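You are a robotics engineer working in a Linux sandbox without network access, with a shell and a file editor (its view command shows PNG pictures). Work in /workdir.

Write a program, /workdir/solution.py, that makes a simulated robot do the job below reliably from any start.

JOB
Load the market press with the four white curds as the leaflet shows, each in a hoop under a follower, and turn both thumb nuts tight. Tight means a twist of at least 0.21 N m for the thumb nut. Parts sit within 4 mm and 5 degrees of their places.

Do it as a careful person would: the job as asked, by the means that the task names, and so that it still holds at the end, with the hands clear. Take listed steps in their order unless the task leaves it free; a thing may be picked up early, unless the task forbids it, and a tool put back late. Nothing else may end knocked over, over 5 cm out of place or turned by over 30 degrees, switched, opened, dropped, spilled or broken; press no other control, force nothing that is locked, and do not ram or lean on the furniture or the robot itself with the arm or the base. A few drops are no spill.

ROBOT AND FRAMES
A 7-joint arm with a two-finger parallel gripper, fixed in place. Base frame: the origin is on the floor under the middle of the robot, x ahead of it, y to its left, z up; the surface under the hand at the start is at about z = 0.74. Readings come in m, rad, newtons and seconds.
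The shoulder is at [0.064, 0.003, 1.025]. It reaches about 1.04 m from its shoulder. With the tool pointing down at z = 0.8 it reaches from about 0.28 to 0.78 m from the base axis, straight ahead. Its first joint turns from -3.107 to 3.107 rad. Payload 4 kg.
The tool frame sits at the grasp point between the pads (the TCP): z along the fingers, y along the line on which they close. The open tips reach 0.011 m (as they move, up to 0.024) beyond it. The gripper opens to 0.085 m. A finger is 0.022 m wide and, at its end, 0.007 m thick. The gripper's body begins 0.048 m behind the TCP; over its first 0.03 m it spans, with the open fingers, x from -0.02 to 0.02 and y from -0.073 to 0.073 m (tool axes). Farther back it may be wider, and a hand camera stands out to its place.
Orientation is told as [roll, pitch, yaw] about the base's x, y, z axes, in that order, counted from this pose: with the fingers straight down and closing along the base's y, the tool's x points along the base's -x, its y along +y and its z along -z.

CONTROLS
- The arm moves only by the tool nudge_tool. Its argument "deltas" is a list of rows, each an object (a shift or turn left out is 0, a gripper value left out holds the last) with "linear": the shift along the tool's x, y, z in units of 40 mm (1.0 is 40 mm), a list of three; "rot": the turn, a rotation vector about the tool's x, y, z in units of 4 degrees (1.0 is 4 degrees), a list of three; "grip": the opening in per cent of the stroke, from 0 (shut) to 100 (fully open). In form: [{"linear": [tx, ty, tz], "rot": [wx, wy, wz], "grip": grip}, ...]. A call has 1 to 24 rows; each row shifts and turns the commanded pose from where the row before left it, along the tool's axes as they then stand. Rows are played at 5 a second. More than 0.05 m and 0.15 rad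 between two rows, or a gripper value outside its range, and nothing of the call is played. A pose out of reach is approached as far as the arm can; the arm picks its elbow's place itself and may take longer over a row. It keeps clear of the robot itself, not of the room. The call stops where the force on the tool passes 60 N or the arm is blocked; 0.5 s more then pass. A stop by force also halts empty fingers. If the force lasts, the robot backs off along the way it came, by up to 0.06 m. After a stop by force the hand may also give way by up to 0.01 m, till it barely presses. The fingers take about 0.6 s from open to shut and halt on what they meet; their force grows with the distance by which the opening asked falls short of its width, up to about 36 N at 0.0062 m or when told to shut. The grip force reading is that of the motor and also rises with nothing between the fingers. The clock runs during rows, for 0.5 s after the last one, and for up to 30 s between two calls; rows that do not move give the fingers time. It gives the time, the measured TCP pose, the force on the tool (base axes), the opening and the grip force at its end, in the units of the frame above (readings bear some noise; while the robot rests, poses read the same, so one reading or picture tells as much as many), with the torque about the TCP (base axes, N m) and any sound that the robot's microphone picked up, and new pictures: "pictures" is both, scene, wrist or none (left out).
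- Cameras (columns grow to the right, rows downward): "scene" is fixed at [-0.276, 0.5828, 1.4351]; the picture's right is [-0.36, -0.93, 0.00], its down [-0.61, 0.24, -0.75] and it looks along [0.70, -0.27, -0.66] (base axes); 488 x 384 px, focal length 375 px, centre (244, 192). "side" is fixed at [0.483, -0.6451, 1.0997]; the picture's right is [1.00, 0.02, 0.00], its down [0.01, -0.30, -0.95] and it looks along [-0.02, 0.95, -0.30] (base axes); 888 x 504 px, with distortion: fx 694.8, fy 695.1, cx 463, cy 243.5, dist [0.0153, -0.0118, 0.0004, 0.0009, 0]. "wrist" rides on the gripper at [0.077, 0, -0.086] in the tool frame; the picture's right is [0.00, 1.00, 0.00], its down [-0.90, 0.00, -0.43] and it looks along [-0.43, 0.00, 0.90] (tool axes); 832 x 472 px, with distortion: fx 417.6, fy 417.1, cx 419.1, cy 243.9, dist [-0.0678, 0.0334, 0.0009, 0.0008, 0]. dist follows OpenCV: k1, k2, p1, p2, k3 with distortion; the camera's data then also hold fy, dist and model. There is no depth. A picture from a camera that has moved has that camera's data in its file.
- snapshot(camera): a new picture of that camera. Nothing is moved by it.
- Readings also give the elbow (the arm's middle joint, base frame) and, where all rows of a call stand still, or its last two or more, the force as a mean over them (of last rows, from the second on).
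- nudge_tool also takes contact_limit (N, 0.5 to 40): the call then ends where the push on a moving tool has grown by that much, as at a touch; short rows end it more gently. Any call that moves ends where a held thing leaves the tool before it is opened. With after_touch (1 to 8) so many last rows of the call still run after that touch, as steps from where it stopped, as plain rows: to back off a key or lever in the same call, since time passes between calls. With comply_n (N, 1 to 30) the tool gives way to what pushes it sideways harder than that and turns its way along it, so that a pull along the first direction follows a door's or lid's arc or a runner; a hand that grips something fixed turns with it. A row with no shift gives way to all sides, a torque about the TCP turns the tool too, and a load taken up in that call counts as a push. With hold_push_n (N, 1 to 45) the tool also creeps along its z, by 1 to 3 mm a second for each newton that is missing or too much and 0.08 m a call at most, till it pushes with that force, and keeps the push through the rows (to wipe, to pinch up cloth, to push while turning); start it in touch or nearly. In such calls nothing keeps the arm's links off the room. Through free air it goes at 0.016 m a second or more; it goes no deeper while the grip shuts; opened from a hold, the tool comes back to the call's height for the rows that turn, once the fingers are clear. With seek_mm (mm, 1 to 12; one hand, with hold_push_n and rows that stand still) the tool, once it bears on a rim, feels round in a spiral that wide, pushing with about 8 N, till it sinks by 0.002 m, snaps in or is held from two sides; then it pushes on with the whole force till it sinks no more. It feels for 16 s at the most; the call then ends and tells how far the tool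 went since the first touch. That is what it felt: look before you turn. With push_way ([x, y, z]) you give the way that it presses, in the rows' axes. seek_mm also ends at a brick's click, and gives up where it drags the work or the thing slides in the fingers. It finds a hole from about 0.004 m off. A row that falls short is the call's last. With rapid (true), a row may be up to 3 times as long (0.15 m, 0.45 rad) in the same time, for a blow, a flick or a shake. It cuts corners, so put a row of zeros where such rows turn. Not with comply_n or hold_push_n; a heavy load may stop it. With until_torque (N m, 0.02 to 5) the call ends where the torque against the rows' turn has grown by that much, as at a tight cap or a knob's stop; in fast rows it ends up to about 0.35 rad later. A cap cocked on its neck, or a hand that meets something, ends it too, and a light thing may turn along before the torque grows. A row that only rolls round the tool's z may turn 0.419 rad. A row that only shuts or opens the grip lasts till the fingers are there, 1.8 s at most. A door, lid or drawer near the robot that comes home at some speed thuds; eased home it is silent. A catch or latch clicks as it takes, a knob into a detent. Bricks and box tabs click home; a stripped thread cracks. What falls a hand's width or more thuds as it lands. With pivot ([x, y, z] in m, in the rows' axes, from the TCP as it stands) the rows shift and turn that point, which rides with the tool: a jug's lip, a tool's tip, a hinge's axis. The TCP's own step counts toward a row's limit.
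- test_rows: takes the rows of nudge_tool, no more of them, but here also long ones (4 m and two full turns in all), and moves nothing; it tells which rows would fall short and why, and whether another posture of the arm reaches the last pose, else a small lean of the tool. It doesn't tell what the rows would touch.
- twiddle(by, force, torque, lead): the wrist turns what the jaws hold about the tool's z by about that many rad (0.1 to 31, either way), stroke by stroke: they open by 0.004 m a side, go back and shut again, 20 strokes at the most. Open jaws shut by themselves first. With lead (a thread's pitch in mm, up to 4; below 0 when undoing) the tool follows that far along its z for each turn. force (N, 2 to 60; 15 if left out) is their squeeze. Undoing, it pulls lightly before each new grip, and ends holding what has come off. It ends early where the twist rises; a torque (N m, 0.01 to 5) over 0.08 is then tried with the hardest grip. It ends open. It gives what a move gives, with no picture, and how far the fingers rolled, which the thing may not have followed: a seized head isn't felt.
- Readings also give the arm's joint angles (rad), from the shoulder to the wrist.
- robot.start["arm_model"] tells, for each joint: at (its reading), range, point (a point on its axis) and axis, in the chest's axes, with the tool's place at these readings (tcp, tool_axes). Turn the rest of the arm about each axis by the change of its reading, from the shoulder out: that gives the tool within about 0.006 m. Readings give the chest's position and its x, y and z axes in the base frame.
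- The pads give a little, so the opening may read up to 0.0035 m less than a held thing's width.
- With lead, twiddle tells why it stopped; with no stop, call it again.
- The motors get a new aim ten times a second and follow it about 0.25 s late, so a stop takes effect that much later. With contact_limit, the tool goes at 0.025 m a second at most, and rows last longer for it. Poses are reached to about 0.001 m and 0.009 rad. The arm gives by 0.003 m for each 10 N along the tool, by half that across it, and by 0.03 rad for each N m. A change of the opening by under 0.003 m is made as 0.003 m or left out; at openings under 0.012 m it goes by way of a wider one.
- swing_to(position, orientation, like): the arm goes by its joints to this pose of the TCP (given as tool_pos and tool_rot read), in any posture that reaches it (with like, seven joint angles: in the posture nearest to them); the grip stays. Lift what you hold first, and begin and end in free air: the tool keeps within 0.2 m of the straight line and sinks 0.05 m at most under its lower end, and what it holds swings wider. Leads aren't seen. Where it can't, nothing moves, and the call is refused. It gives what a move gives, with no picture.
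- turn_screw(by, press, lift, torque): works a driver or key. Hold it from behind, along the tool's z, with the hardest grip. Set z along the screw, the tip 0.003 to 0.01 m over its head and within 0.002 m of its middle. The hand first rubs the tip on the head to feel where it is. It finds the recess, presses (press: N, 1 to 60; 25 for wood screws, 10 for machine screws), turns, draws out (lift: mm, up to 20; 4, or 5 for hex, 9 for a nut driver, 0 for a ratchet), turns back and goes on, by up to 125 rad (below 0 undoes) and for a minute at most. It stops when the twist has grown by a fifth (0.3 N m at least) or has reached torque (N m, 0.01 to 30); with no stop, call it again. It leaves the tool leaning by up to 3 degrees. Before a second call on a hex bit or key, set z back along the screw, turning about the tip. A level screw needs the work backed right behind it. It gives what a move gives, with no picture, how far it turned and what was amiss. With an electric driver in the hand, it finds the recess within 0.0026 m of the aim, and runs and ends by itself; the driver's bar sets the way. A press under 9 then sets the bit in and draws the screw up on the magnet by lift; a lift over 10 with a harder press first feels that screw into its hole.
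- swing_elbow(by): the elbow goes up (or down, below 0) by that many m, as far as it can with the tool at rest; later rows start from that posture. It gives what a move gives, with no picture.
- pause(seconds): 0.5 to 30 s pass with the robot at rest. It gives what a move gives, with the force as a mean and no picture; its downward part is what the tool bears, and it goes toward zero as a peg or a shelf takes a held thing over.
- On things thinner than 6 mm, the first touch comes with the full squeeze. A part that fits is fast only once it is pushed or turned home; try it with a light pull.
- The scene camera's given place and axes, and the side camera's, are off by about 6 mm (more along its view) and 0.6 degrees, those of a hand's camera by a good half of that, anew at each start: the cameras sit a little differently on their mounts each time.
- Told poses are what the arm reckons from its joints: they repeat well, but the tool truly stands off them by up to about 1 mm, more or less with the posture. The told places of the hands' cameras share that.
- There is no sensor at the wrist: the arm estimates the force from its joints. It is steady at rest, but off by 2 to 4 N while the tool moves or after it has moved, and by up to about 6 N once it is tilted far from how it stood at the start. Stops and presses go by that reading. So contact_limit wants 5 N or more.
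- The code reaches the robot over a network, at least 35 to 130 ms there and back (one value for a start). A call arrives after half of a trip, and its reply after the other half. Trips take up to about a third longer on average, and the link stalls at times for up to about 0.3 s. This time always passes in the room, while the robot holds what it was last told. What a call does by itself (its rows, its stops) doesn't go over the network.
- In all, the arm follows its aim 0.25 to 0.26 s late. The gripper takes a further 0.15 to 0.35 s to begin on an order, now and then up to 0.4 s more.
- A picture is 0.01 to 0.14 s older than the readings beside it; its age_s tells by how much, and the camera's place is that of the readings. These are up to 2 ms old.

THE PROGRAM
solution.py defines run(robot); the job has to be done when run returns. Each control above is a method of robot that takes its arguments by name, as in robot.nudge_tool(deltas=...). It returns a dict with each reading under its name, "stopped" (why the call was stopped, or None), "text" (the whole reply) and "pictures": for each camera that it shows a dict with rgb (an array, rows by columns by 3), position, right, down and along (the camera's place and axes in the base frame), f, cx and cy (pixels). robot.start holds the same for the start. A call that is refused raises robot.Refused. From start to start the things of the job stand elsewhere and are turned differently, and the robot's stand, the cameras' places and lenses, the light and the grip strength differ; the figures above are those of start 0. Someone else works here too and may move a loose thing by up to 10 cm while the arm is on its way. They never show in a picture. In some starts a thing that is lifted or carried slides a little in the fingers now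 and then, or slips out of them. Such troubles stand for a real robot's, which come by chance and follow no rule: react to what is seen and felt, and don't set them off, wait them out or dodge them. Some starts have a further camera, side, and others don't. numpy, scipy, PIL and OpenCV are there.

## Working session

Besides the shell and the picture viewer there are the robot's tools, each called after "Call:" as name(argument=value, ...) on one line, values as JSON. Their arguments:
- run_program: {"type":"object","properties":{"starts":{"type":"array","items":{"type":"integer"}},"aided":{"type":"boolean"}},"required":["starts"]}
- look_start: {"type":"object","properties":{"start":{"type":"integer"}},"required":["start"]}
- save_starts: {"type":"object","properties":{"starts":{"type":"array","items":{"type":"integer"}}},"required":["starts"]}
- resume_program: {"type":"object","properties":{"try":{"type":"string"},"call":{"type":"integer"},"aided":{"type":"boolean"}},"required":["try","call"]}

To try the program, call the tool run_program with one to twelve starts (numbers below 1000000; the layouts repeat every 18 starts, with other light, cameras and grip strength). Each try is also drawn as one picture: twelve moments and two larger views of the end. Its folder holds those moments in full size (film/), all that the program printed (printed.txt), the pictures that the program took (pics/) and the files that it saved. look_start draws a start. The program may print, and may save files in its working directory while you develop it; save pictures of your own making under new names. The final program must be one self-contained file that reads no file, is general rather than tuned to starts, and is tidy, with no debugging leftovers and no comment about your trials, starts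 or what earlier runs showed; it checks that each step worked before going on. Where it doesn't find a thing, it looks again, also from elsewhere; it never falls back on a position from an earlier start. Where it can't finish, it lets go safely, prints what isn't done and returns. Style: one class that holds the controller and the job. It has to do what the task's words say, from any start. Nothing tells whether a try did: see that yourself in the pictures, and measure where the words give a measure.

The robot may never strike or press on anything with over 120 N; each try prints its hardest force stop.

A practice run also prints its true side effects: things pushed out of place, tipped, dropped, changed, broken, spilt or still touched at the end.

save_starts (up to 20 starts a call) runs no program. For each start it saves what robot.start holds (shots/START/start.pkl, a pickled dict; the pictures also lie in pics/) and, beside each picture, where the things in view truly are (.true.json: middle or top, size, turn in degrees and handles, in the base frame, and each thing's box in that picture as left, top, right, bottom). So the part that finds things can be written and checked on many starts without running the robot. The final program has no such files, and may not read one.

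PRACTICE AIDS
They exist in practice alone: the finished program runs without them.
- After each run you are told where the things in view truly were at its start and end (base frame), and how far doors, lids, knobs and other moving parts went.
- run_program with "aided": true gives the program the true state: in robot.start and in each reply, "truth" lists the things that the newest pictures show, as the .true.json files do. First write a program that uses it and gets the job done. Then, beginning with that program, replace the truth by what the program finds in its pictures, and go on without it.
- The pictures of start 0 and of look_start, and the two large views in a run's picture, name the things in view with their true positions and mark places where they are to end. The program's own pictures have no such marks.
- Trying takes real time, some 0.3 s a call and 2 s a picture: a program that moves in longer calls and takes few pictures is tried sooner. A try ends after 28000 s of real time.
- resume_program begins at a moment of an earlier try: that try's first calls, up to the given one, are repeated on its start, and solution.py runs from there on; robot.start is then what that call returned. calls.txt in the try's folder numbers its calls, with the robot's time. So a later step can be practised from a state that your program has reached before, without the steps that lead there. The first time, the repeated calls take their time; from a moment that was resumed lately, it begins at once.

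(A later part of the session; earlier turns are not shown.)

```bash
cd /workdir; ls; wc -l src/*; cat src/60_job.py | head -420
```

```text
__pycache__
base.py
build.py
build_keep.py
cal0.py
chk.py
cl.py
cl2.py
crop.py
dev.py
e_27.py
e_28.py
e_29.py
e_curd.py
e_grip.py
e_hunt.py
e_hunt2.py
e_mix.py
e_nut.py
e_nut2.py
e_nut3.py
e_rep.py
ed.py
final_030.py
gather.py
hs.py
hs2.py
hunt.npy
lg.py
lv.py
meas.py
mem.log
off.py
p29.py
pics
runs
sh2.py
shots
show.py
sl.py
sl2.py
solution.py
src
src_026
src_027
src_028
src_bak_0700
src_bak_0850
src_bak_1100
start0
t_72.py
t_72b.py
t_72c.py
t_74.py
t_a.py
t_ang.py
t_ba.py
t_ba2.py
t_bare.py
t_c2.py
t_cal.py
t_ce.py
t_ce2.py
t_cr.py
t_cu.py
t_cu2.py
t_d.py
t_dent.py
t_dz.py
t_dz2.py
t_e.py
t_e2.py
t_f.py
t_fit.py
t_fl.py
t_fs.py
t_gd.py
t_gd2.py
t_geom.py
t_id.py
t_ih.py
t_job.py
t_lf.py
t_lf2.py
t_lf3.py
t_lf4.py
t_ln.py
t_nut.py
t_pl.py
t_plan.py
t_q.py
t_re.py
t_rod.py
t_scan.py
t_st.py
t_st2.py
t_st3.py
t_sy.py
t_tc.py
t_tr.py
t_un.py
t_v.py
tc.py
td.py
td2.py
tg.py
tg2.py
tk.py
tk2.py
tk3.py
truth.py
ts.py
ts2.py
tv.py
v
vis.py
zc.py
zp.py
   23 src/00_head.py
  127 src/10_geom.py
  175 src/20_view.py
  186 src/30_shapes.py
  331 src/40_fit.py
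  179 src/50_plan.py
  661 src/60_job.py
 1682 total


# ---------------------------------------------------------------- the job

class MarketPress:
    """Moves the arm, keeps track of the things on the table, and builds the press step by step.

    A step that goes wrong raises RuntimeError; the hand then gets clear and the step is tried anew.
    """

    def __init__(self, robot):
        self.robot, self.arm = robot, measure_arm(robot.start)
        self.camera = Record(correction=(np.zeros(3), np.eye(3)), table=np.ones(3), margin=41)
        self.steps, self.built, self.loose = leaflet_steps(), [], []
        self.stand = self.leaflet = self.held = None
        self.taken, self.catches, self.strength = False, 0, 20.0
        self.overview, self.vantages = [], itertools.cycle(VANTAGES)
        self.note(robot.start)
        self.aim = self.pose

    # ------------------------------------------------------------ moving and looking

    def note(self, reply):
        self.reply, self.gap = reply, reply["finger_gap"]
        self.pose = np.array(reply["tool_pos"]), Rotation.from_euler("xyz", reply["tool_rot"]).as_matrix() @ TOOL_DOWN

    def follow(self, poses, **options):
        """Goes through the poses and tells whether the last one was reached."""
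        for first in range(0, len(poses), 24):
            rows = []
            for pose in poses[first:first + 24]:
                shift, turn = compose(invert(self.aim), pose)
                rows.append({"linear": (shift / 0.04).tolist(), "rot": (np.degrees(spin_of(turn)) / 4).tolist()})
                self.aim = pose
            self.note(self.robot.nudge_tool(deltas=rows, **options))
            astray = (np.linalg.norm(self.pose[0] - self.aim[0]) > 0.008
                      or np.linalg.norm(spin_of(self.pose[1] @ self.aim[1].T)) > 0.05)
            if self.reply["stopped"] or astray:
                self.say("halt", self.reply["stopped"], self.change(self.pose, self.aim), self.reply["ft_force"], self.gap)  #D
                self.aim = self.pose
                if self.held and "left the tool" in (self.reply["stopped"] or ""):
                    raise RuntimeError(f"the {self.held.shape.name} slipped in the fingers")
                return False
        return True

    def move(self, poses, **options):
        if not self.follow(poses, **options):
            raise RuntimeError(f"the arm did not get through ({self.reply['stopped'] or 'out of reach'})")

    def feel(self, goal, step=0.005, limit=8):
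        """Goes straight to the goal, slowly, and stops at a touch; tells whether the way was free."""
        return self.follow(straight(self.aim, goal, step), contact_limit=limit)

    def grip(self, opening, rest=2):
        """Sets the opening, rests for so many rows, and learns how hard the fingers can squeeze."""
        share = float(np.clip(100 * opening / STROKE, 0, 100))
        self.note(self.robot.nudge_tool(deltas=[{"grip": share}] + [{}] * rest))
        self.say("grip", round(opening, 4), self.gap, self.reply["grasp_force"])  #D
        self.strength = max(self.strength, self.reply["grasp_force"])

    def swing(self, goal):
        """Goes to the goal by the joints, which also brings the elbow up; tells whether there was a way."""
        turn = Rotation.from_matrix(goal[1] @ TOOL_DOWN).as_euler("xyz")
        try:
            self.note(self.robot.swing_to(position=goal[0].tolist(), orientation=turn.tolist(),
                                          like=posture(self.arm, goal).tolist()))
        except self.robot.Refused:
            self.say("swing refused")  #D
            return False
        self.aim = self.pose
        return True

    def roll(self, angle, step=0.22, **options):
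        """Rolls the hand clockwise, as seen from above."""
        count = int(abs(angle) / step) + 1
        self.move([(self.aim[0], self.aim[1] @ spin(angle * share * UP)) for share in np.arange(1, count + 1) / count],
                  **options)

    def travel(self, goal):
        """Goes up, over everything, and down to the goal."""
        points = skins([thing for thing in (self.stand, self.leaflet) if thing]) if self.stand else np.zeros((0, 3))
        for height in SAFE_HEIGHT + np.array([0, 0.03, 0.06, 0.1]):
            start, end = raised(self.arm, self.aim, height), raised(self.arm, goal, height)
            cruise = arc(self.arm, start, end)
            if min(self.room(tool, points) for tool in cruise) > 0.02:
                break
        self.move(straight(self.aim, start) + cruise + straight(end, goal))

    def room(self, tool, points):
        """How near the hand and what it holds come to the points."""
        room = distance(tool, hand_boxes(self.gap), points)
        if self.held:
            half = self.held.shape.half
            room = min(room, distance(compose(tool, self.held.grip), np.array([[-half, half]]), points))
        return room

    def snap(self):
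        self.note(self.robot.pause(seconds=0.5))
        return self.robot.snapshot(camera="wrist")["pictures"]["wrist"]

    def look(self):
        """A view from where the hand is; later moves count from the pose that it tells."""
        view = make_view(self.snap(), self.gap, self.camera)
        self.aim = view.tool
        return view

    def gaze(self, target, side, yaw=0.0, height=SAFE_HEIGHT):
        """A pose from which the camera sees the target clear of the fingers, so far to one side of the picture."""
        heading, radius = to_polar(self.arm, (target, TOOL_DOWN))[:2]
        for lean in np.arange(0, 0.8, 0.1):
            rot = from_polar(self.arm, [heading, radius, 0, yaw, 0, lean * np.sign(0.45 - radius)])[1]
            sight, eye = rot @ (-0.33, side, 1), rot @ CAMERA_PLACE
            pose = target - eye + sight * (height + eye[2] - target[2]) / sight[2], rot
            if leeway(self.arm, pose) > 0.1:
                break
        return raised(self.arm, pose, height)

    def look_from(self, pose):
        self.travel(pose)
        return self.look()

    # ------------------------------------------------------------ finding things

    def overview_poses(self):
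        """Poses that show the whole table between them; from one call to the next they differ."""
        aside, radius, lean = next(self.vantages)
        headings = [-0.6, 0.05, 0.7, 1.35][::1 if to_polar(self.arm, self.aim)[0] < 0.4 else -1]
        return [from_polar(self.arm, [heading + aside, radius, 1.17, 0, 0, lean]) for heading in headings]

    def survey(self):
        """Looks over the whole table and round the stand, and learns from it how the camera sits."""
        def views_from(poses):
            for pose in poses:
                self.travel(pose)
                shots.append((self.snap(), self.gap))
            return [make_view(*shot, self.camera) for shot in shots]

        shots, poses = [], self.overview_poses()
        self.move(straight(self.aim, shifted(self.aim, (1.1 - self.aim[0][2]) * UP)))
        if not any(self.swing(pose) for pose in poses):
            self.roll(self.reply["joint angles"][6])
        self.camera.table = table_colour(views_from(poses))
        stand = white_thing(views_from([]), STAND)
        self.camera.correction = camera_correction(
            views_from(self.gaze(stand.pose[0] + 0.08 * UP, 0, yaw, 1.1) for yaw in (-1.9, -0.6, 0.6, 1.9)))
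        self.camera.margin = 7
        self.overview = views_from([])
        self.stand, self.leaflet = stand, white_thing(self.overview, LEAFLET, [stand])
        self.check_stand(self.overview[4:])
        self.update(self.overview, self.stand.pose[0], 0.7)

    def check_stand(self, views):
        """Measures the stand anew by its rods and its tray. If it is gone, seeks it and raises RuntimeError."""
        pose, score = fit_stand([covered(view, self.built + self.in_hand(view)) for view in views], self.stand.pose)
        self.say("stand", self.change(pose, self.stand.pose), round(score, 2))  #D
        if score > 0.55:
            return self.shift_stand(pose)
        views = [self.look_from(pose) for pose in self.overview_poses()]
        pose, score = fit_stand(views, white_thing(views, STAND).pose)
        self.say("sought", self.change(pose, self.stand.pose), round(score, 2), round(support(views, STAND, self.stand.pose), 2))  #D
        if score > support(views, STAND, self.stand.pose) + 0.15:
            self.shift_stand(twin(STAND, pose, self.stand.pose[1]))
        raise RuntimeError("the stand had to be sought anew")

    def shift_stand(self, pose):
        """Takes this as the stand's pose; what is built on the stand goes along."""
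        change = compose(pose, invert(self.stand.pose))
        for thing in self.built + [self.stand]:
            thing.pose = compose(change, thing.pose)

    def in_hand(self, view):
        return [Record(shape=self.held.shape, pose=compose(view.tool, self.held.grip))] if self.held else []

    def update(self, views, middle, radius):
        """Replaces what is known of the loose parts within radius of middle by what the views show."""
        found = [thing for thing in scan(views, middle, radius)
                 if not any(overlap(part, thing) for part in self.built)]
        for thing in found:
            thing.tried = sum((other.tried for other in self.loose if apart(other.pose, thing.pose)[0] < 0.01), [])
        outside = [thing for thing in self.loose if np.linalg.norm((thing.pose[0] - middle)[:2]) > radius - 0.01]
        self.loose = found + [thing for thing in outside if not any(overlap(other, thing) for other in found)]
        self.show(found)  #D

    def obstacles(self, besides=None):
        return skins([thing for thing in self.loose + self.built + [self.stand, self.leaflet] if thing is not besides])

    def look_round(self):
        """Looks over the whole table anew."""
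        self.update([self.look_from(pose) for pose in self.overview_poses()], self.stand.pose[0], 0.7)

    def look_at(self, target):
        """Two views of the target from above."""
        poses = sorted((self.gaze(target, side) for side in (-0.33, 0.33)),
                       key=lambda pose: np.linalg.norm(pose[0] - self.aim[0]))
        self.travel(poses[0])
        if abs(self.reply["joint angles"][2]) > 0.25 and not self.held:
            self.swing(poses[0])
        return [self.look(), self.look_from(poses[1])]

    def find(self, step):
        """The loose part that is easiest to use for this step as it lies now, and two views that show it."""
        def effort(thing):
            grasp = self.grasp_for(step, thing, self.overview, thing.tried)
            return (grasp.cost if grasp else 20) + 60 * max(0.7 - thing.score, 0) + 2 * len(thing.tried)

        for _ in range(5):
            known = [thing for thing in self.loose if thing.shape is step.shape]
            if not known:
                self.look_round()
                continue
            guess = (min(known, key=effort) if known[1:] else known[0]).pose[0]
            views = self.look_at(guess)
            self.update(views, guess, 0.15)
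            for thing in self.loose:
                if thing.shape is step.shape and np.linalg.norm(thing.pose[0] - guess) < 0.03:
                    return thing, views
        raise RuntimeError(f"no {step.shape.name} was found")

    # ------------------------------------------------------------ picking up

    def seat(self, step):
        """Where the step's part belongs, going by the part or the rods that guide it."""
        pose = compose(self.stand.pose, (step.place, np.eye(3)))
        if step.guide is None:
            return pose
        guide, aside = self.built[step.guide].pose, step.place - self.steps[step.guide].place
        along = guide[1][:, 0] * np.sign(guide[1][:, 0] @ pose[1][:, 0])
        return np.r_[(guide[0] + aside[0] * along)[:2], pose[0][2]], pose[1]

    def release_for(self, step, hold, besides=None):
        return plan_release(self.arm, step.shape, hold, self.seat(step), TABLE + step.mouth, self.obstacles(besides))

    def grasp_for(self, step, thing, views, failed):
        """The best grasp, counting what it costs to put the part in place with it, or else to take it anew."""
        costs = {}

        def onward(hold):
            if id(hold) not in costs:
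                release = self.release_for(step, hold, thing)
                costs[id(hold)] = release.cost if release else 4.0
            return costs[id(hold)]

        return plan_grasp(self.arm, thing, self.obstacles(thing), floor_map(views, thing.pose[0]), onward, failed)

    def approach(self, step, thing, views):
        """Brings the open hand close to the thing and looks at it from there; gives the grasp."""
        shape, far, failed = thing.shape, views, thing.tried
        for agreement in (0.07, 0.09, 0.13):
            grasp = self.grasp_for(step, thing, far, failed)
            if grasp is None:
                raise RuntimeError(f"the hand does not get at the {shape.name}")
            thing.tried = failed + [grasp.tool]
            self.say("grasp", shape.name, round(grasp.cost, 2), round(grasp.room, 4), grasp.opening, to_polar(self.arm, grasp.tool), grasp.hold[0], spin_of(TOOL_DOWN @ grasp.hold[1]))  #D
            self.travel(grasp.start)
            self.grip(grasp.opening)
            views = [self.look()] + views
            seen = identify(views, shape, thing.pose[0], yaw_of(thing.pose[1]), thing.pose)
            pose, planned = twin(shape, seen.pose, thing.pose[1]), thing.pose
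            self.say("close", self.change(pose, thing.pose), round(seen.score, 2), round(support(views[:1], shape, pose), 2))  #D
            if support(views[:1], shape, pose) < 0.45 or apart(pose, planned)[0] > 0.012:
                raise RuntimeError(f"the {shape.name} is not where it was")
            thing.pose = pose
            if apart(pose, planned)[1] < agreement:
                change = compose(pose, invert(planned))
                grasp.tool, grasp.start, grasp.frame = (compose(change, old)
                                                        for old in (grasp.tool, grasp.start, grasp.frame))
                return grasp
        raise RuntimeError(f"the {shape.name} could not be made out")

    def pick(self, step, thing, views):
        """Takes the thing, which the views show, and lifts it."""
        shape = step.shape
        grasp = self.approach(step, thing, views)
        self.move(straight(self.aim, grasp.start))
        if not self.feel(grasp.tool):
            raise RuntimeError(f"the hand met something on its way to the {shape.name}")
        view = self.look()
        pose = fit([view], shape, grasp.frame, (0.003, 0.003, 0.001, 0.02, 0.02, 0.02), (20, 12, 8, 5, 3, 3))
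        self.say("between", self.change(pose, grasp.frame), round(support([view], shape, pose), 2))  #D
        if support([view], shape, pose) < 0.4 or apart(pose, grasp.frame)[0] > 0.004:
            raise RuntimeError(f"the {shape.name} is not between the fingers")
        self.shut_on(shape, grasp.width)
        if not self.gripping(shape, grasp.width):
            self.grip(grasp.opening)
            raise RuntimeError(f"the fingers did not shut on the {shape.name}")
        view = self.look()
        planned = shifted(compose(grasp.tool, invert(grasp.hold)), (pose[0] - grasp.frame[0]) * (1, 1, 0))
        slack = (0.003, 0.003, 0.00005 if shape.is_round else 0.001, 0.03, 0.03, 0.03)
        pose = fit([view], as_held(shape, self.gap), planned, slack, (12, 8, 5, 3, 3))
        self.say("shut", self.change(compose(invert(view.tool), pose), invert(grasp.hold)), round(support([view], as_held(shape, self.gap), pose), 2))  #D
        self.loose = [other for other in self.loose if other is not thing]
        self.held = Record(shape=shape, width=grasp.width, grip=compose(invert(view.tool), pose), origin=pose)
        self.taken = True
        self.move(straight(self.aim, shifted(self.aim, 0.05 * UP), 0.01))
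        self.check_grip(self.look())

    def shut_on(self, shape, width):
        """Shuts the fingers on a part. A curd is first just touched, then taken by the least change of the opening."""
        if shape is not CURD:
            return self.grip(width - shape.squeeze)
        self.grip(width + 0.0001)
        for _ in range(3):
            self.grip(self.gap - shape.squeeze, rest=0)
            if self.mean_squeeze() > 0.5:
                return

    def mean_squeeze(self):
        """The grip force as a mean of several readings, for a soft part is held with hardly more than their noise."""
        forces = []
        for _ in range(7):
            self.note(self.robot.nudge_tool(deltas=[{}]))
            forces.append(self.reply["grasp_force"])
        self.say("settled", self.gap, np.mean(forces[1:]))  #D
        return np.mean(forces[1:])

    def gripping(self, shape, width):
        """Whether the opening is that of fingers which hold such a part."""
        return -(0.009 if shape is CURD else min(0.6 * shape.squeeze, 0.0045)) < self.gap - width < 0.003

    def check_grip(self, view, jolted=True):
        """Measures how the part sits in the hand."""
        shape = self.held.shape
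        grip, score = track(covered(view, self.built), as_held(shape, self.gap), self.held.grip, jolted)
        self.say("in hand", self.change(grip, self.held.grip), round(score, 2), grip[0] * 1000, self.gap, self.reply["grasp_force"])  #D
        if not self.gripping(shape, self.held.width) or shape is CURD and score < 0.6 and self.mean_squeeze() < 0.25:
            self.held = None
            raise RuntimeError(f"the {shape.name} slipped out of the fingers")
        self.held.grip = grip

    # ------------------------------------------------------------ putting in place

    def check_guide(self, step, views):
        """Measures anew what the step's part has to find."""
        if step.guide is None:
            return self.check_stand(views)
        guide = self.built[step.guide]
        others = [thing for thing in self.built + [self.stand] if thing is not guide]
        views = [covered(view, others + self.in_hand(view)) for view in views]
        model = PLANK_TOP if guide.shape is PLANK else guide.shape
        pose = fit(views, model, guide.pose, (0.003, 0.003, 0.0003, 0.003, 0.003, 0.015), (8, 5, 3, 3))
        score = support(views, model, pose)
        self.say("guide", self.change(pose, guide.pose), round(score, 2))  #D
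        if score < 0.35:
            self.check_stand(self.look_at(self.stand.pose[0] + 0.1 * UP))
            raise RuntimeError(f"the {guide.shape.name} in the press is not where it was")
        guide.pose = pose

    def line_up(self, step, release):
        """Brings the part just over its seat; gives the tool's pose for letting go."""
        shape = step.shape
        self.say("release", round(release.cost, 2), round(release.room, 4), round(release.drop, 4), to_polar(self.arm, release.tool))  #D
        if step.guide is None:
            over = shifted(release.tool, (SAFE_HEIGHT - release.tool[0][2]) * UP)
            ahead = 0.0 if shape is NUT else 0.04 - 0.05 * (self.catches % 3)
            spots = [compose(over, (np.array([ahead, side, -0.02]), np.eye(3))) for side in (-0.12, 0.12)]
            views = [self.look_from(raised(self.arm, spot, SAFE_HEIGHT)) for spot in spots]
        else:
            views = self.look_at(self.seat(step)[0])
        for rise in (0.02, 0.008, 0.008, 0.008, 0.008):
            self.check_grip(views[-1])
            self.check_guide(step, views)
            tool = self.tool_for(step, release)
            bottom = self.seat(step)[0][2] + release.drop - shape.half[2] - HUB * (shape is NUT)
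            hover = shifted(tool, (TABLE + step.mouth + rise - bottom) * UP)
            self.say("error", self.change(hover, self.aim))  #D
            if apart(hover, self.aim)[0] < 0.002 and apart(hover, self.aim)[1] < 0.03:
                self.move(straight(self.aim, hover))
                return tool
            over = raised(self.arm, hover, self.aim[0][2])
            if rise > 0.01:
                self.travel(over)
            self.move(straight(self.aim, over) + straight(over, hover, 0.03))
            views.append(self.look())
        raise RuntimeError(f"the {shape.name} could not be lined up")

    def tool_for(self, step, release):
        """The tool pose, next to the planned one, that has the part as it is now held upright over its seat.

        A part that keeps catching is tried a little to one side and another.
        """
        seat = twin(step.shape, self.seat(step), release.tool[1] @ self.held.grip[1])
        aside = spin(2.4 * self.catches * UP)[:, 0] * (0.001 if self.catches > 1 else 0)
        return compose(shifted(seat, release.drop * UP + aside), invert(self.held.grip))

    def let_go(self):
        """Opens the fingers a little and draws the hand up."""
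        width, self.held = self.held.width, None
        self.grip(width + 0.012)
        self.rise()

    def rise(self):
        """Draws the open hand up from round a part."""
        clear = shifted(self.aim, 0.02 * UP)
        self.move(straight(self.aim, clear, 0.01) + straight(clear, raised(self.arm, clear, clear[0][2] + 0.02), 0.01))

    def thread(self):
        """Lowers a plank or the bar just past the tips of the rods, and sees that both holes have taken them."""
        shape = self.held.shape
        self.feel(shifted(self.aim, -0.017 * UP))
        view = self.look()
        self.check_grip(view)
        holes = carry(compose(view.tool, self.held.grip), np.array([(x, 0, -shape.half[2]) for x in (-ROD, ROD)]))
        self.say("thread", (holes[:, 2] - TABLE - ROD_TOP) * 1000)  #D
        if holes[:, 2].max() > TABLE + ROD_TOP - 0.004:
            self.catches += 1
            raise RuntimeError(f"the {shape.name} caught on the tip of a rod")

    def put(self, step):
        """Lowers the held part onto its seat and lets go of it."""
        shape = step.shape
        release = self.release_for(step, invert(self.held.grip))
        if release is None:
            self.set_aside()
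            raise RuntimeError(f"the {shape.name} had to be set down for a new hold")
        tool = self.line_up(step, release)
        if not shape.is_round:
            self.thread()
        free = self.feel(tool)
        self.say("lowered", free, self.change(self.pose, tool), self.reply["ft_force"])  #D
        view = self.look()
```

```bash
cd /workdir; sed -n 420,1000p src/60_job.py
```

```text
        view = self.look()
        self.check_grip(view, jolted=False)
        miss = compose(view.tool, self.held.grip)[0] - self.seat(step)[0] - release.drop * UP
        self.say("miss", miss * 1000)  #D
        if miss[2] > 0.0035:
            self.catches += 1
            raise RuntimeError(f"the {shape.name} caught on its way down")
        if not shape.is_round and np.linalg.norm(miss[:2]) > 0.0007:
            self.feel(shifted(self.aim, -miss * (1, 1, 0)))
        self.let_go()
        if not self.accept(step, [self.look(), self.look_from(raised(self.arm, self.aim, SAFE_HEIGHT))]):
            raise RuntimeError(f"the {shape.name} does not sit in its place")

    def accept(self, step, views):
        """Counts the step as done if the views show its part in its place."""
        seat, inside = self.seat(step), step.shape is CURD
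        model = CURD_TOP if inside else step.shape
        others = [thing for thing in self.built + [self.stand] if not (inside and thing is self.built[step.guide])]
        views = [covered(view, others) for view in views]
        pose = fit(views, model, seat, (0.005, 0.005, 0.003, 0.1, 0.1, 0.05), (8, 5, 3, 3))
        score, (shift, turn) = support(views, model, pose), apart(twin(model, pose, seat[1]), seat)
        self.say("placed", self.change(pose, seat), round(score, 2))  #D
        if score < (0.62 if inside else 0.48) or shift > 0.004 or turn > 0.085:
            return False
        self.built.append(Record(shape=step.shape, pose=(np.r_[pose[0][:2], seat[0][2]], seat[1])))
        self.taken, self.catches = False, 0
        return True

    def stray(self, step, views):
        """The step's part if it has come to rest on the press a little off its seat, else None."""
        seat, views = self.seat(step), [covered(view, self.built + [self.stand]) for view in views]
        rises = np.arange(0.003, step.mouth - step.place[2] + step.shape.half[2] + 0.008, 0.008)
        best = max((refine(views, step.shape, shifted(seat, offset), (10, 7, 5, 3, 3))
                    for rise in rises for offset in ring(0.004, rise, 5)), key=lambda thing: thing.score)
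        self.say("stray", self.change(best.pose, seat), round(best.score, 2))  #D
        return best if best.score > 0.6 else None

    def set_aside(self):
        """Sets the held part down on a free spot of the table, or else where it was taken from.

        It is set as nearly upright as the hand can; from a small lean it rights itself.
        """
        shape, points, hold = self.held.shape, self.obstacles(), invert(self.held.grip)
        spots = free_spots(self.overview, shape, points, self.aim[0])
        leans = np.radians([0, 15, 30, 60, 90] if shape.is_round else [0])
        choices = [(tipped(shape, hold, lean), spots) for lean in leans]
        for hold, seats in choices + [(hold, [self.held.origin])]:
            best = None
            for seat in seats:
                release = plan_release(self.arm, shape, hold, seat, None, points)
                if release and (best is None or release.cost < best.cost):
                    best, place = release, seat
                if best and best.cost < 0.5:
                    break
            if best:
                self.say("aside", place[0], to_polar(self.arm, best.tool), np.degrees(tilt_of(best.tool[1] @ self.held.grip[1])))  #D
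                self.travel(shifted(best.tool, 0.04 * UP))
                self.feel(best.tool)
                self.let_go()
                self.loose.append(Record(shape=shape, pose=place, score=1.0, tried=[]))
                self.taken = False
                return
        raise RuntimeError(f"there is no room to set the {shape.name} down")

    # ------------------------------------------------------------ the thumb nuts

    def round_nut(self, nut, yaw):
        """The tool's pose on the nut's axis, with the fingertips beside its head."""
        polar = to_polar(self.arm, (nut.pose[0] + NUT_HOLD * UP, TOOL_DOWN))
        return from_polar(self.arm, [*polar[:3], yaw, 0, 0])

    def centre_on(self, nut):
        """Measures the nut from two sides and brings the open hand round it, ready for a stroke."""
        tool = self.round_nut(nut, 0.2)
        if abs(self.reply["joint angles"][2]) > 0.6:
            self.travel(raised(self.arm, tool, SAFE_HEIGHT + 0.04))
            self.swing(self.aim)
        if apart(self.aim, tool)[0] < 0.01:
            self.move(arc(self.arm, self.aim, tool))
        else:
            self.travel(shifted(tool, 0.022 * UP))
            self.grip(NUT_OPEN)
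            if not self.feel(tool):
                raise RuntimeError("the hand met something on its way to the thumb nut")
        views = [self.look()]
        self.move(arc(self.arm, self.aim, self.round_nut(nut, SWEEP / 2)))
        views.append(self.look())
        pose = fit(views, NUT, nut.pose, (0.003, 0.003, 0.005, 0.003, 0.003, 0.01), (20, 12, 8, 5, 3, 3))
        self.say("nut", pose[0] * 1000, self.change(pose, nut.pose), round(support(views, NUT, pose), 2), self.reply["joint angles"])  #D
        if support(views, NUT, pose) < 0.4:
            raise RuntimeError("the thumb nut is not on its rod")
        nut.pose = pose
        tool = self.round_nut(nut, SWEEP / 2)
        for _ in range(2):
            self.say("centre", self.change(self.aim, tool))  #D
            if np.linalg.norm((self.aim[0] - tool[0])[:2]) < 0.0007:
                break
            self.move(straight(self.aim, tool))
            self.look()

    def pinch_nut(self, force):
        """Shuts the fingers on a nut so far that they press on its flats with about this force."""
        self.grip(NUT_FLATS - FULL_SQUEEZE * force / self.strength)
        if not self.gripping(NUT, 2 * NUT.half[1]) or self.reply["grasp_force"] < force / 2:
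            raise RuntimeError("the fingers did not shut on the thumb nut")

    def run_down(self, nut):
        """Starts a nut on its thread and turns it down until it is just short of the bar."""
        bar = next(part for part in self.built if part.shape is BAR)
        lowest = bar.pose[0][2] + BAR.half[2] + HUB + NUT.half[2] + 0.0005
        loose = TABLE + self.steps[-1].place[2] - 0.0015
        for _ in range(8):
            self.centre_on(nut)
            height = nut.pose[0][2]
            left = 2 * np.pi * (height - lowest) / PITCH
            strokes = min(int(np.ceil(left / SWEEP)), 4)
            for stroke in range(strokes):
                if stroke:
                    self.roll(-min(left / strokes, SWEEP))
                pressed = height > loose and stroke == 0
                self.pinch_nut(FIRM if pressed else LIGHT)
                self.roll(min(left / strokes, SWEEP), **({"step": 0.14, "hold_push_n": 5} if pressed else {}))
                self.grip(NUT_OPEN)
            if left < 4 * SWEEP:
                return self.rise()
        raise RuntimeError("the thumb nut does not go down its thread")

    def twist(self, nut):
        """Turns a nut on by about a quarter of a turn at most; tells whether it stays at the end, and how far it went.

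        The grip limits the twist. The nut stays only when it is so tight that the fingers slip over its corners.
        """
        self.centre_on(nut)
        self.say("open", int(nut is self.built[-1]), np.round(np.degrees(head_angle(self.look(), nut.pose)), 1))  #D
        self.pinch_nut(FIRM)
        angle, went, stays = head_angle(self.look(), nut.pose), [], False
        self.say("pinched", np.round(np.degrees(angle), 1), self.reply["ft_torque"][2], self.gap, self.reply["grasp_force"])  #D
        while not stays and len(went) < 14 and (sum(went) < 1.5 or went[-1] < 0.2):
            self.roll(np.pi / 12)
            before, angle = angle, head_angle(self.look(), nut.pose)
            went.append(wrap(12 * (before - angle) - np.pi / 2) / 12 + np.pi / 24)
            stays = len(went) > 2 and sum(went[-3:]) < 0.1
            self.say("turned", np.round(np.degrees(went[-1]), 1), self.reply["ft_torque"][2], self.gap, self.reply["grasp_force"])  #D
        self.grip(NUT_OPEN)
        self.say("released", np.round(np.degrees(angle), 1), np.round(np.degrees(head_angle(self.look(), nut.pose)), 1))  #D
        self.rise()
        return stays, sum(went)

    def tighten(self):
        """Runs both nuts down, then tightens them in turns, so that the bar stays level, until neither goes further."""
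        nuts, settled = self.built[-2:], []
        for nut in nuts[::-1]:
            self.insist(3, self.run_down, nut)
        for turn, nut in enumerate(nuts * 15):
            stays, went = self.insist(3, self.twist, nut)
            settled.append(stays and went < max(0.2, 0.1 * (turn - 12)))
            if settled[-2:] == [True, True]:
                return
        raise RuntimeError("the thumb nuts keep turning")

    # ------------------------------------------------------------ the whole job

    def get_clear(self):
        """Takes the hand up from where a step broke off, with the part if it still has it."""
        if self.held:
            self.check_grip(self.look())
        elif self.aim[0][2] < SAFE_HEIGHT - 0.03:
            if len(self.built) == len(self.steps):
                self.grip(NUT_OPEN)
            self.move(straight(self.aim, shifted(self.aim, -0.05 * self.aim[1][:, 2]), 0.015))
        self.move(straight(self.aim, raised(self.arm, self.aim, SAFE_HEIGHT), 0.02))

    def insist(self, attempts, work, *arguments):
        """Does the work; after a mishap the hand gets clear and begins it anew."""
        for attempt in range(attempts):
            try:
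                if attempt:
                    self.get_clear()
                return work(*arguments)
            except (RuntimeError, self.robot.Refused) as mishap:
                self.say("MISHAP", mishap)  #D
                if attempt == attempts - 1:
                    raise
                print(f"Trying again: {mishap}.")

    def build(self, step):
        """Gets one part into its place, also one that is in the hand already or has left it."""
        if self.taken and not self.held:
            views = self.look_at(self.seat(step)[0])
            if self.accept(step, views):
                return
            stray = self.stray(step, views)
            if stray:
                self.pick(step, stray, views)
            else:
                self.look_round()
                self.taken = False
        if not self.held:
            self.pick(step, *self.find(step))
        self.put(step)

    def inspect(self):
        """Looks over the table a last time, which also takes the hand clear: no part may have left the press."""
        self.look_round()
        for thing in self.loose:
            if thing.score > 0.8:
                raise RuntimeError(f"a {thing.shape.name} lies outside the press")

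    def withdraw(self):
        """Sets down what the hand holds and takes the hand up."""
        self.get_clear()
        if self.held:
            self.set_aside()
            self.get_clear()

    def run(self):
        tight = False
        try:
            if not self.stand:  #D
                self.insist(3, self.survey)  #D
            self.insist(3, self.survey)  #F
            for step in self.steps:  #F
            for step in self.steps[len(self.built):]:  #D
                self.mark()  #D
                self.insist(10, self.build, step)
            self.mark()  #D
            self.tighten()
            tight = True
            self.mark()  #D
            self.insist(2, self.inspect)
            print("The press is loaded and both thumb nuts are tight.")
        except (RuntimeError, ValueError, self.robot.Refused) as reason:
            self.say("GAVE UP", traceback.format_exc())  #D
            left = [f"put in a {step.shape.name}" for step in self.steps[len(self.built):]]
            left += [] if tight else ["tighten the thumb nuts"]
            print(f"Stopped: {reason}. Not done: {', '.join(left) or 'pass the last check'}.")
            with contextlib.suppress(RuntimeError, self.robot.Refused):
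                self.insist(3, self.withdraw)


def run(robot):
    MarketPress(robot).run()
```

```bash
cd /workdir; cat src/00_head.py; cat ed.py; cat tk3.py; cat tg.py
```

```text
"""Loads the market press as its leaflet shows and tightens both thumb nuts.

All lengths are in metres and all angles in radians. A pose is a pair (position, rotation matrix).
"""
import contextlib
import itertools
from types import SimpleNamespace as Record

import cv2
import numpy as np
from scipy.optimize import least_squares
from scipy.spatial.transform import Rotation

UP = np.array([0.0, 0.0, 1.0])
TOOL_DOWN = np.diag([-1.0, 1.0, -1.0])
STROKE = 0.085
CAMERA_PLACE, CAMERA_PITCH = np.array([0.0768, 0.0, -0.087]), np.radians(25.5)
SAFE_HEIGHT = 1.04
VANTAGES = (0.0, 0.48, -0.3), (0.3, 0.42, -0.1), (-0.3, 0.52, -0.45)
NUT_HOLD, NUT_OPEN, NUT_FLATS = 0.018, 0.044, 0.0276
SWEEP = 4.0
FULL_SQUEEZE, LIGHT, FIRM = 0.0083, 9.0, 18.0

def sub(path, old, new):
    s=open(path).read(); assert s.count(old)==1,(path,old,s.count(old))
    open(path,'w').write(s.replace(old,new))
def between(path, a, b, new):
    s=open(path).read(); assert s.count(a)==1,(a,s.count(a)); i=s.index(a); j=s.index(b,i) if b else len(s)
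    open(path,'w').write(s[:i]+new+s[j:])
H,G,V,S,F,P,J=('src/'+n+'.py' for n in '00_head 10_geom 20_view 30_shapes 40_fit 50_plan 60_job'.split())
import glob,re,sys
for f in sorted(glob.glob(f'runs/{sys.argv[1]}_start*/log.txt')):
    if sys.argv[2:] and f.split('start')[1].split('/')[0] not in sys.argv[2:]: continue
    print(f.split('/')[1]); n=0
    for l in open(f):
        w=l.split(']',1)[-1].split()
        if not w: continue
        if w[0]=='pic': n=int(w[1])
        if w[0]=='nut' and w[1].startswith('['): z=float(re.findall(r'[-\d.]+',l.split('nut')[1])[2])-950
        if w[0]=='open' and len(w)==3: cur='  p%d N%s z%.1f'%(n,w[1],z)
        if w[0]=='pinched': cur+=' g%.1f F%.0f:'%(float(w[3])*1e3,float(w[4]))
        if w[0]=='turned': cur+=' %.0f(%.0f)'%(float(w[1]),100*float(w[2]))
        if w[0]=='released': print(cur)
import glob,re,sys,numpy as np
for f in sorted(sum((glob.glob(f'runs/{r}_start*/log.txt') for r in sys.argv[1:]),[])):
    g=np.array([[float(x) for x in l.split()[3:6]] for l in open(f) if '] grip ' in l]); S=g[:,2].max()
    n=g[(g[:,0]<0.028)&(g[:,1]<0.031)&(g[:,2]<0.85*S)&(g[:,2]>2)]
    if len(n)<5: continue
    d=(n[:,1]-n[:,0])*1e3; A=np.c_[d,np.ones(len(d))]; c=np.linalg.lstsq(A,n[:,2],rcond=None)[0]; r=n[:,2]/d
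    print(f.split('/')[1],'S%.0f n%d'%(S,len(n)),'fit %.2f d %+.1f sd %.1f'%(*c,np.std(A@c-n[:,2])),'ratio med %.2f sd %.2f  S/ratio %.1f'%(np.median(r),r.std(),S/np.median(r)), ' '.join('%.1f:%.0f'%p for p in sorted(set(zip(d.round(1),n[:,2].round())))[::2]))
```

```bash
cd /workdir; python3 tg.py 030; python3 tk3.py 030 | cut -c1-200; for s in 90 96; do grep -h "] grip " runs/030_start$s/log.txt | awk '$4<0.028{printf "%s/%s/%.0f ", $4,$5,$6}'; echo; done
```

```text
030_start100 S23 n25 fit 2.28 d -1.1 sd 0.5 ratio med 2.05 sd 0.10  S/ratio 11.3 3.6:8 4.4:9 5.1:10 6.4:13 6.9:13 6.9:15 8.4:19
030_start101 S27 n18 fit 2.75 d +3.5 sd 0.6 ratio med 3.67 sd 0.21  S/ratio 7.4 2.7:12 3.6:13 3.9:15 4.8:16
030_start90 S20 n19 fit 1.46 d +3.3 sd 0.4 ratio med 2.18 sd 0.13  S/ratio 9.4 4.5:9 4.9:12 9.0:16
030_start91 S44 n25 fit 6.15 d -3.2 sd 2.0 ratio med 4.89 sd 0.73  S/ratio 9.0 2.0:7 2.7:12 3.3:17 3.7:20 4.7:26 5.4:26 5.7:34
030_start92 S33 n30 fit 4.06 d -1.5 sd 1.5 ratio med 3.71 sd 0.40  S/ratio 8.9 2.8:9 3.0:10 3.6:13 3.8:16 4.5:19 5.0:19 6.0:19 6.8:25
030_start93 S22 n26 fit 1.23 d +6.1 sd 0.8 ratio med 2.33 sd 0.56  S/ratio 9.2 3.4:11 4.0:10 5.1:12 8.5:17 8.9:18
030_start94 S32 n18 fit 4.59 d +0.1 sd 1.6 ratio med 4.67 sd 0.44  S/ratio 6.9 2.4:11 2.8:13 3.1:12 3.1:16 4.4:19 4.7:18 5.1:24
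030_start96 S44 n27 fit 4.28 d +2.9 sd 1.2 ratio med 5.29 sd 0.47  S/ratio 8.3 2.0:11 2.0:13 2.4:13 3.3:20 3.7:21 5.8:26 5.8:30
030_start97 S27 n20 fit 2.68 d +3.3 sd 1.0 ratio med 3.66 sd 0.40  S/ratio 7.5 2.7:10 2.7:12 3.2:12 3.4:12 3.9:12 4.4:16 5.1:16
030_start98 S37 n25 fit 5.18 d -3.3 sd 1.4 ratio med 4.12 sd 0.53  S/ratio 9.0 2.3:11 2.8:10 3.9:18 4.3:22 4.8:22
030_start99 S33 n29 fit 2.92 d +0.6 sd 1.2 ratio med 2.98 sd 0.28  S/ratio 11.0 2.3:9 3.0:9 3.5:10 3.9:12 4.4:13 4.6:13 5.2:19 6.6:19 6.8:19
030_start100
  p256 N0 z5.1 g27.5 F13: 14(5) 15(2) 15(1) 15(3) 15(-14) 15(-2)
  p268 N1 z5.6 g29.3 F17: 4(3) 15(-4) 15(3) 15(1) 15(1) 15(4) 15(11)
  p280 N0 z4.9 g27.5 F14: 15(11) 15(-5) 15(20) 14(-10) 12(3) 15(0)
  p291 N1 z5.1 g29.5 F20: 0(13) 14(3) 2(3) 15(6) -0(5) 0(-7) 2(-11)
  p304 N0 z4.9 g28.0 F16: 1(-1) -0(-1) 2(-1)
  p314 N1 z5.0 g28.0 F14: -1(8) 1(6) -0(-6)
030_start101
  p305 N0 z5.9 g29.9 F27: 9(17) 1(41) -1(17) -0(-10)
  p315 N1 z5.7 g29.6 F27: 1(19) 0(-28) 4(9)
030_start90
  p249 N0 z5.7 g29.3 F16: 4(-4) 15(2) 15(3) 15(0) -0(0) 1(0) -1(-13)
  p261 N1 z5.7 g29.9 F18: -0(-11) 6(-7) 0(-3) -1(-21)
  p270 N0 z5.5 g29.7 F18: -0(-8) 15(14) 15(-1) 6(14) 1(-2) -1(-6) -1(19)
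  p282 N1 z5.5 g29.7 F18: 0(-19) 1(5) 14(14) 15(-6) 9(23) 1(-6) -1(-25) 0(35)
  p295 N0 z5.3 g28.8 F16: 0(17) -1(-7) 1(-27)
  p303 N1 z5.6 g29.9 F18: 1(-14) 0(1) -0(-1)
030_start91
  p256 N0 z5.3 g29.2 F26: 16(4) 15(12) 15(9) 16(0) 15(5) 15(12)
  p268 N1 z5.3 g29.9 F34: 16(0) 15(-2) 15(8) 15(4) 15(6) 15(6)
  p279 N0 z4.9 g28.9 F26: 15(3) 15(6) 14(18) 2(23) 15(9) 2(-7) 5(10) 7(8) -0(-3) -0(-13) 1(23)
  p296 N1 z5.2 g29.9 F34: 15(1) 13(7) 15(20) 13(8) -0(-14) 11(-2) 9(34) -1(2) 0(-13) 0(17)
  p311 N0 z4.9 g29.9 F34: 1(-14) 0(12) 0(1)
  p319 N1 z5.0 g28.9 F25: 0(29) -0(4) -0(-19)
030_start92
  p262 N0 z5.3 g29.9 F26: 15(18) 15(18) 15(9) 14(-7) 16(15) 15(14)
  p273 N1 z5.6 g27.6 F19: 15(-6) 16(2) 14(5) 16(12) 15(23) 15(8)
  p284 N0 z4.7 g29.9 F26: 16(20) 15(23) 15(10) 15(11) 14(-9) 16(-6)
  p295 N1 z5.0 g27.6 F19: 15(34) 15(13) 15(7) 15(20) 16(-5) 13(27)
  p306 N0 z4.3 g29.9 F26: 15(21) 15(31) 15(44) 15(44) 15(20) 15(3)
  p317 N1 z4.7 g27.6 F19: 14(11) 15(13) 15(2) 15(14) 15(13) 15(14)
  p329 N0 z4.3 g29.9 F26: 15(1) -1(-5) 1(43) 14(27) 4(32) -1(12) 2(43)
  p343 N1 z4.6 g27.6 F19: 13(54) 10(35) 15(43) 1(27) 4(6) 3(20) 2(53) 1(38) 0(8)
  p357 N0 z4.4 g29.1 F20: 6(44) 15(30) 9(27) 2(9) 12(32) -0(3) 1(26) -2(12)
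  p371 N1 z4.5 g28.1 F19: 12(30) 3(35) -0(18) -0(3)
  p382 N0 z4.7 g28.3 F19: 1(35) 0(15) -0(-14)
  p392 N1 z4.7 g29.6 F26: -1(4) 2(34) -0(15)
030_start93
  p264 N0 z5.5 g29.6 F18: 15(5) 15(2) 15(13) 15(6) 15(13) 15(-5)
  p275 N1 z5.5 g29.6 F17: 15(26) 15(16) 15(11) 15(20) 15(8) 16(4)
  p286 N0 z5.2 g29.6 F21: 15(13) 14(5) 16(25) 14(20) 15(22) 16(26)
  p297 N1 z5.0 g29.6 F17: 16(6) 14(12) 15(24) 15(19) 14(15) 13(5)
  p308 N0 z4.7 g29.6 F21: 15(-6) 15(8) 15(14) 14(7) 16(24) 15(22)
  p319 N1 z4.8 g29.6 F18: -0(15) 0(13) 5(19)
  p328 N0 z4.6 g29.6 F18: 13(19) -0(16) 2(0) 14(3) 15(28) 14(16) 2(38) 1(10) 14(8) -1(12) 0(14) 0(8)
  p345 N1 z4.7 g29.2 F20: 15(12) 15(10) 15(27) 15(31) 0(19) 0(-2) -2(6)
  p358 N0 z4.6 g29.6 F18: -0(8) -0(26) 1(0)
  p366 N1 z4.6 g28.4 F20: 11(24) 10(34) -1(8) 1(4) 4(11)
  p376 N0 z4.5 g29.6 F18: 1(28) -0(26) 1(6)
  p385 N1 z4.7 g29.6 F17: -1(4) 0(33) -0(31)
030_start94
  p252 N0 z5.0 g28.7 F30: 16(25) 15(9) 15(3) 15(13) 16(-1) 16(12)
  p264 N1 z5.1 g28.1 F24: 14(26) 15(18) 15(0) 15(-5) 15(34) 15(-6)
  p275 N0 z4.5 g28.7 F31: 15(12) 12(14) 16(18) 15(35) 15(23) 15(18)
  p286 N1 z4.8 g28.1 F25: 14(11) 14(11) 11(8) 15(7) 15(20) 10(21) -0(9) 0(-6) 1(34)
  p300 N0 z4.3 g29.0 F31: 16(17) 15(14) 15(40) 16(44) 14(29) 3(30) 0(0) -0(46)
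  p313 N1 z4.6 g29.7 F31: 3(-3) 1(5) 3(21) -0(22)
  p322 N0 z4.4 g30.0 F31: 1(-10) 0(42) 0(9)
030_start95
030_start96
  p281 N0 z5.9 g30.0 F26: 15(5) 15(5) 15(-11) 14(-14) 15(-17) 16(3)
  p293 N1 z4.9 g30.0 F27: 15(-10) 14(-4) 16(14) 14(6) 15(-13) 16(-9)
  p305 N0 z5.6 g30.0 F27: 15(7) 14(-6) 15(-9) 14(1) 13(8) 15(-4)
  p317 N1 z4.8 g30.0 F30: 15(-3) 15(14) 15(5) 15(-2) 16(1) 15(4)
  p328 N0 z5.5 g29.6 F27: 15(-6) 15(-5) 15(1) 13(17) 1(-15) 13(-4) 4(18) 4(-2) -3(-10)
  p342 N1 z4.9 g30.0 F27: 15(-14) 15(0) 15(11) 15(4) 15(-2) 2(-14) -1(25) 1(23)
  p357 N0 z4.9 g27.9 F20: 3(19) -0(24) -0(-10)
  p366 N1 z5.1 g27.9 F21: 6(42) 0(16) -1(-3) 0(35)
030_start97
  p275 N0 z6.2 g28.8 F25: 0(46) 0(23) -1(1)
  p283 N1 z5.6 g29.5 F27: 1(10) 1(32) 0(16)
030_start98
  p271 N0 z5.4 g27.5 F18: 14(11) 12(10) 2(14) 0(-2) 1(1)
  p281 N1 z5.2 g27.9 F22: 1(10) 1(8) -0(-5)
  p289 N0 z5.6 g29.7 F29: 15(5) 4(22) -1(-11) 1(30)
  p298 N1 z5.2 g27.9 F21: 2(17) 0(8) 0(-17)
  p306 N0 z5.2 g28.4 F22: -0(24) -0(-5) -0(-15)
030_start99
  p248 N0 z5.1 g29.7 F19: 15(-33) 15(-11) 15(-16) 15(-16) 15(-26) 15(-4)
  p259 N1 z5.5 g29.7 F20: 14(-1) 15(-18) 15(-26) 15(-20) 14(-31) 16(-8)
  p270 N0 z5.2 g29.7 F19: 15(-31) 15(-14) 15(4) 15(-18) 15(-12) 9(-10) 7(-31) 16(-11)
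  p283 N1 z5.2 g29.7 F20: 14(-20) 15(-25) 15(-17) 16(-37) 15(-15) 16(5)
  p294 N0 z4.6 g29.7 F19: 15(-13) 15(-20) 15(-9) 2(-21) -2(-13) 15(-31) 2(-17) 4(-11) 0(-14) 1(-14)
  p310 N1 z5.1 g29.7 F19: 12(-12) -0(-21) -0(-17) 0(-13)
  p319 N0 z4.5 g28.3 F20: 11(-29) 14(-11) 15(-2) 15(-25) 15(-3) 9(-10) 0(13) 0(-25) -1(24)
  p334 N1 z5.0 g27.6 F17: 0(-9) 11(-1) 11(5) -1(-21) 1(6) -1(-21)
  p345 N0 z4.7 g28.8 F19: 0(-6) -0(-32) 0(17)
  p355 N1 z4.9 g29.9 F20: 11(-33) 13(-6) 14(-9) 16(-27) 14(2) 15(-22) 3(-26) 0(-9) 0(-20)
  p369 N0 z4.5 g28.8 F19: -0(10) 0(-22) 0(13)
  p378 N1 z4.5 g29.9 F19: -1(-19) -0(12) 0(-3)
0.016/0.0279/20 0.018/0.0297/20 0.018/0.0297/20 0.0203/0.0275/20 0.0239/0.0284/9 0.0239/0.0284/10 0.0239/0.0284/10 0.0239/0.0284/10 0.0239/0.0284/10 0.0239/0.0284/10 0.0239/0.0284/10 0.0239/0.0284/10 0.0203/0.0284/19 0.0239/0.0284/10 0.0239/0.0284/10 0.0239/0.0284/10 0.0239/0.0284/10 0.0239/0.0284/10 0.0239/0.0284/10 0.0239/0.0284/10 0.0239/0.0284/10 0.0239/0.0288/12 0.0203/0.0293/16 0.0203/0.0299/18 0.0203/0.0297/18 0.0203/0.0297/18 0.0203/0.0288/16 0.0203/0.0299/18 
0.016/0.0279/44 0.018/0.03/44 0.018/0.03/44 0.0242/0.0275/17 0.0259/0.0279/12 0.0259/0.0279/13 0.0259/0.0283/12 0.0259/0.0279/11 0.0259/0.0283/12 0.0259/0.0283/13 0.0259/0.0279/12 0.0259/0.0279/11 0.0259/0.0296/17 0.0242/0.0275/20 0.0259/0.0283/13 0.0259/0.0283/13 0.0259/0.0283/13 0.0259/0.0283/13 0.0259/0.0283/13 0.0259/0.0283/13 0.0259/0.0283/12 0.0259/0.0283/12 0.0242/0.03/26 0.0242/0.03/27 0.0242/0.03/26 0.0242/0.03/30 0.0242/0.0296/27 0.0242/0.03/27 0.0242/0.0279/21 0.0242/0.0279/21 
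```

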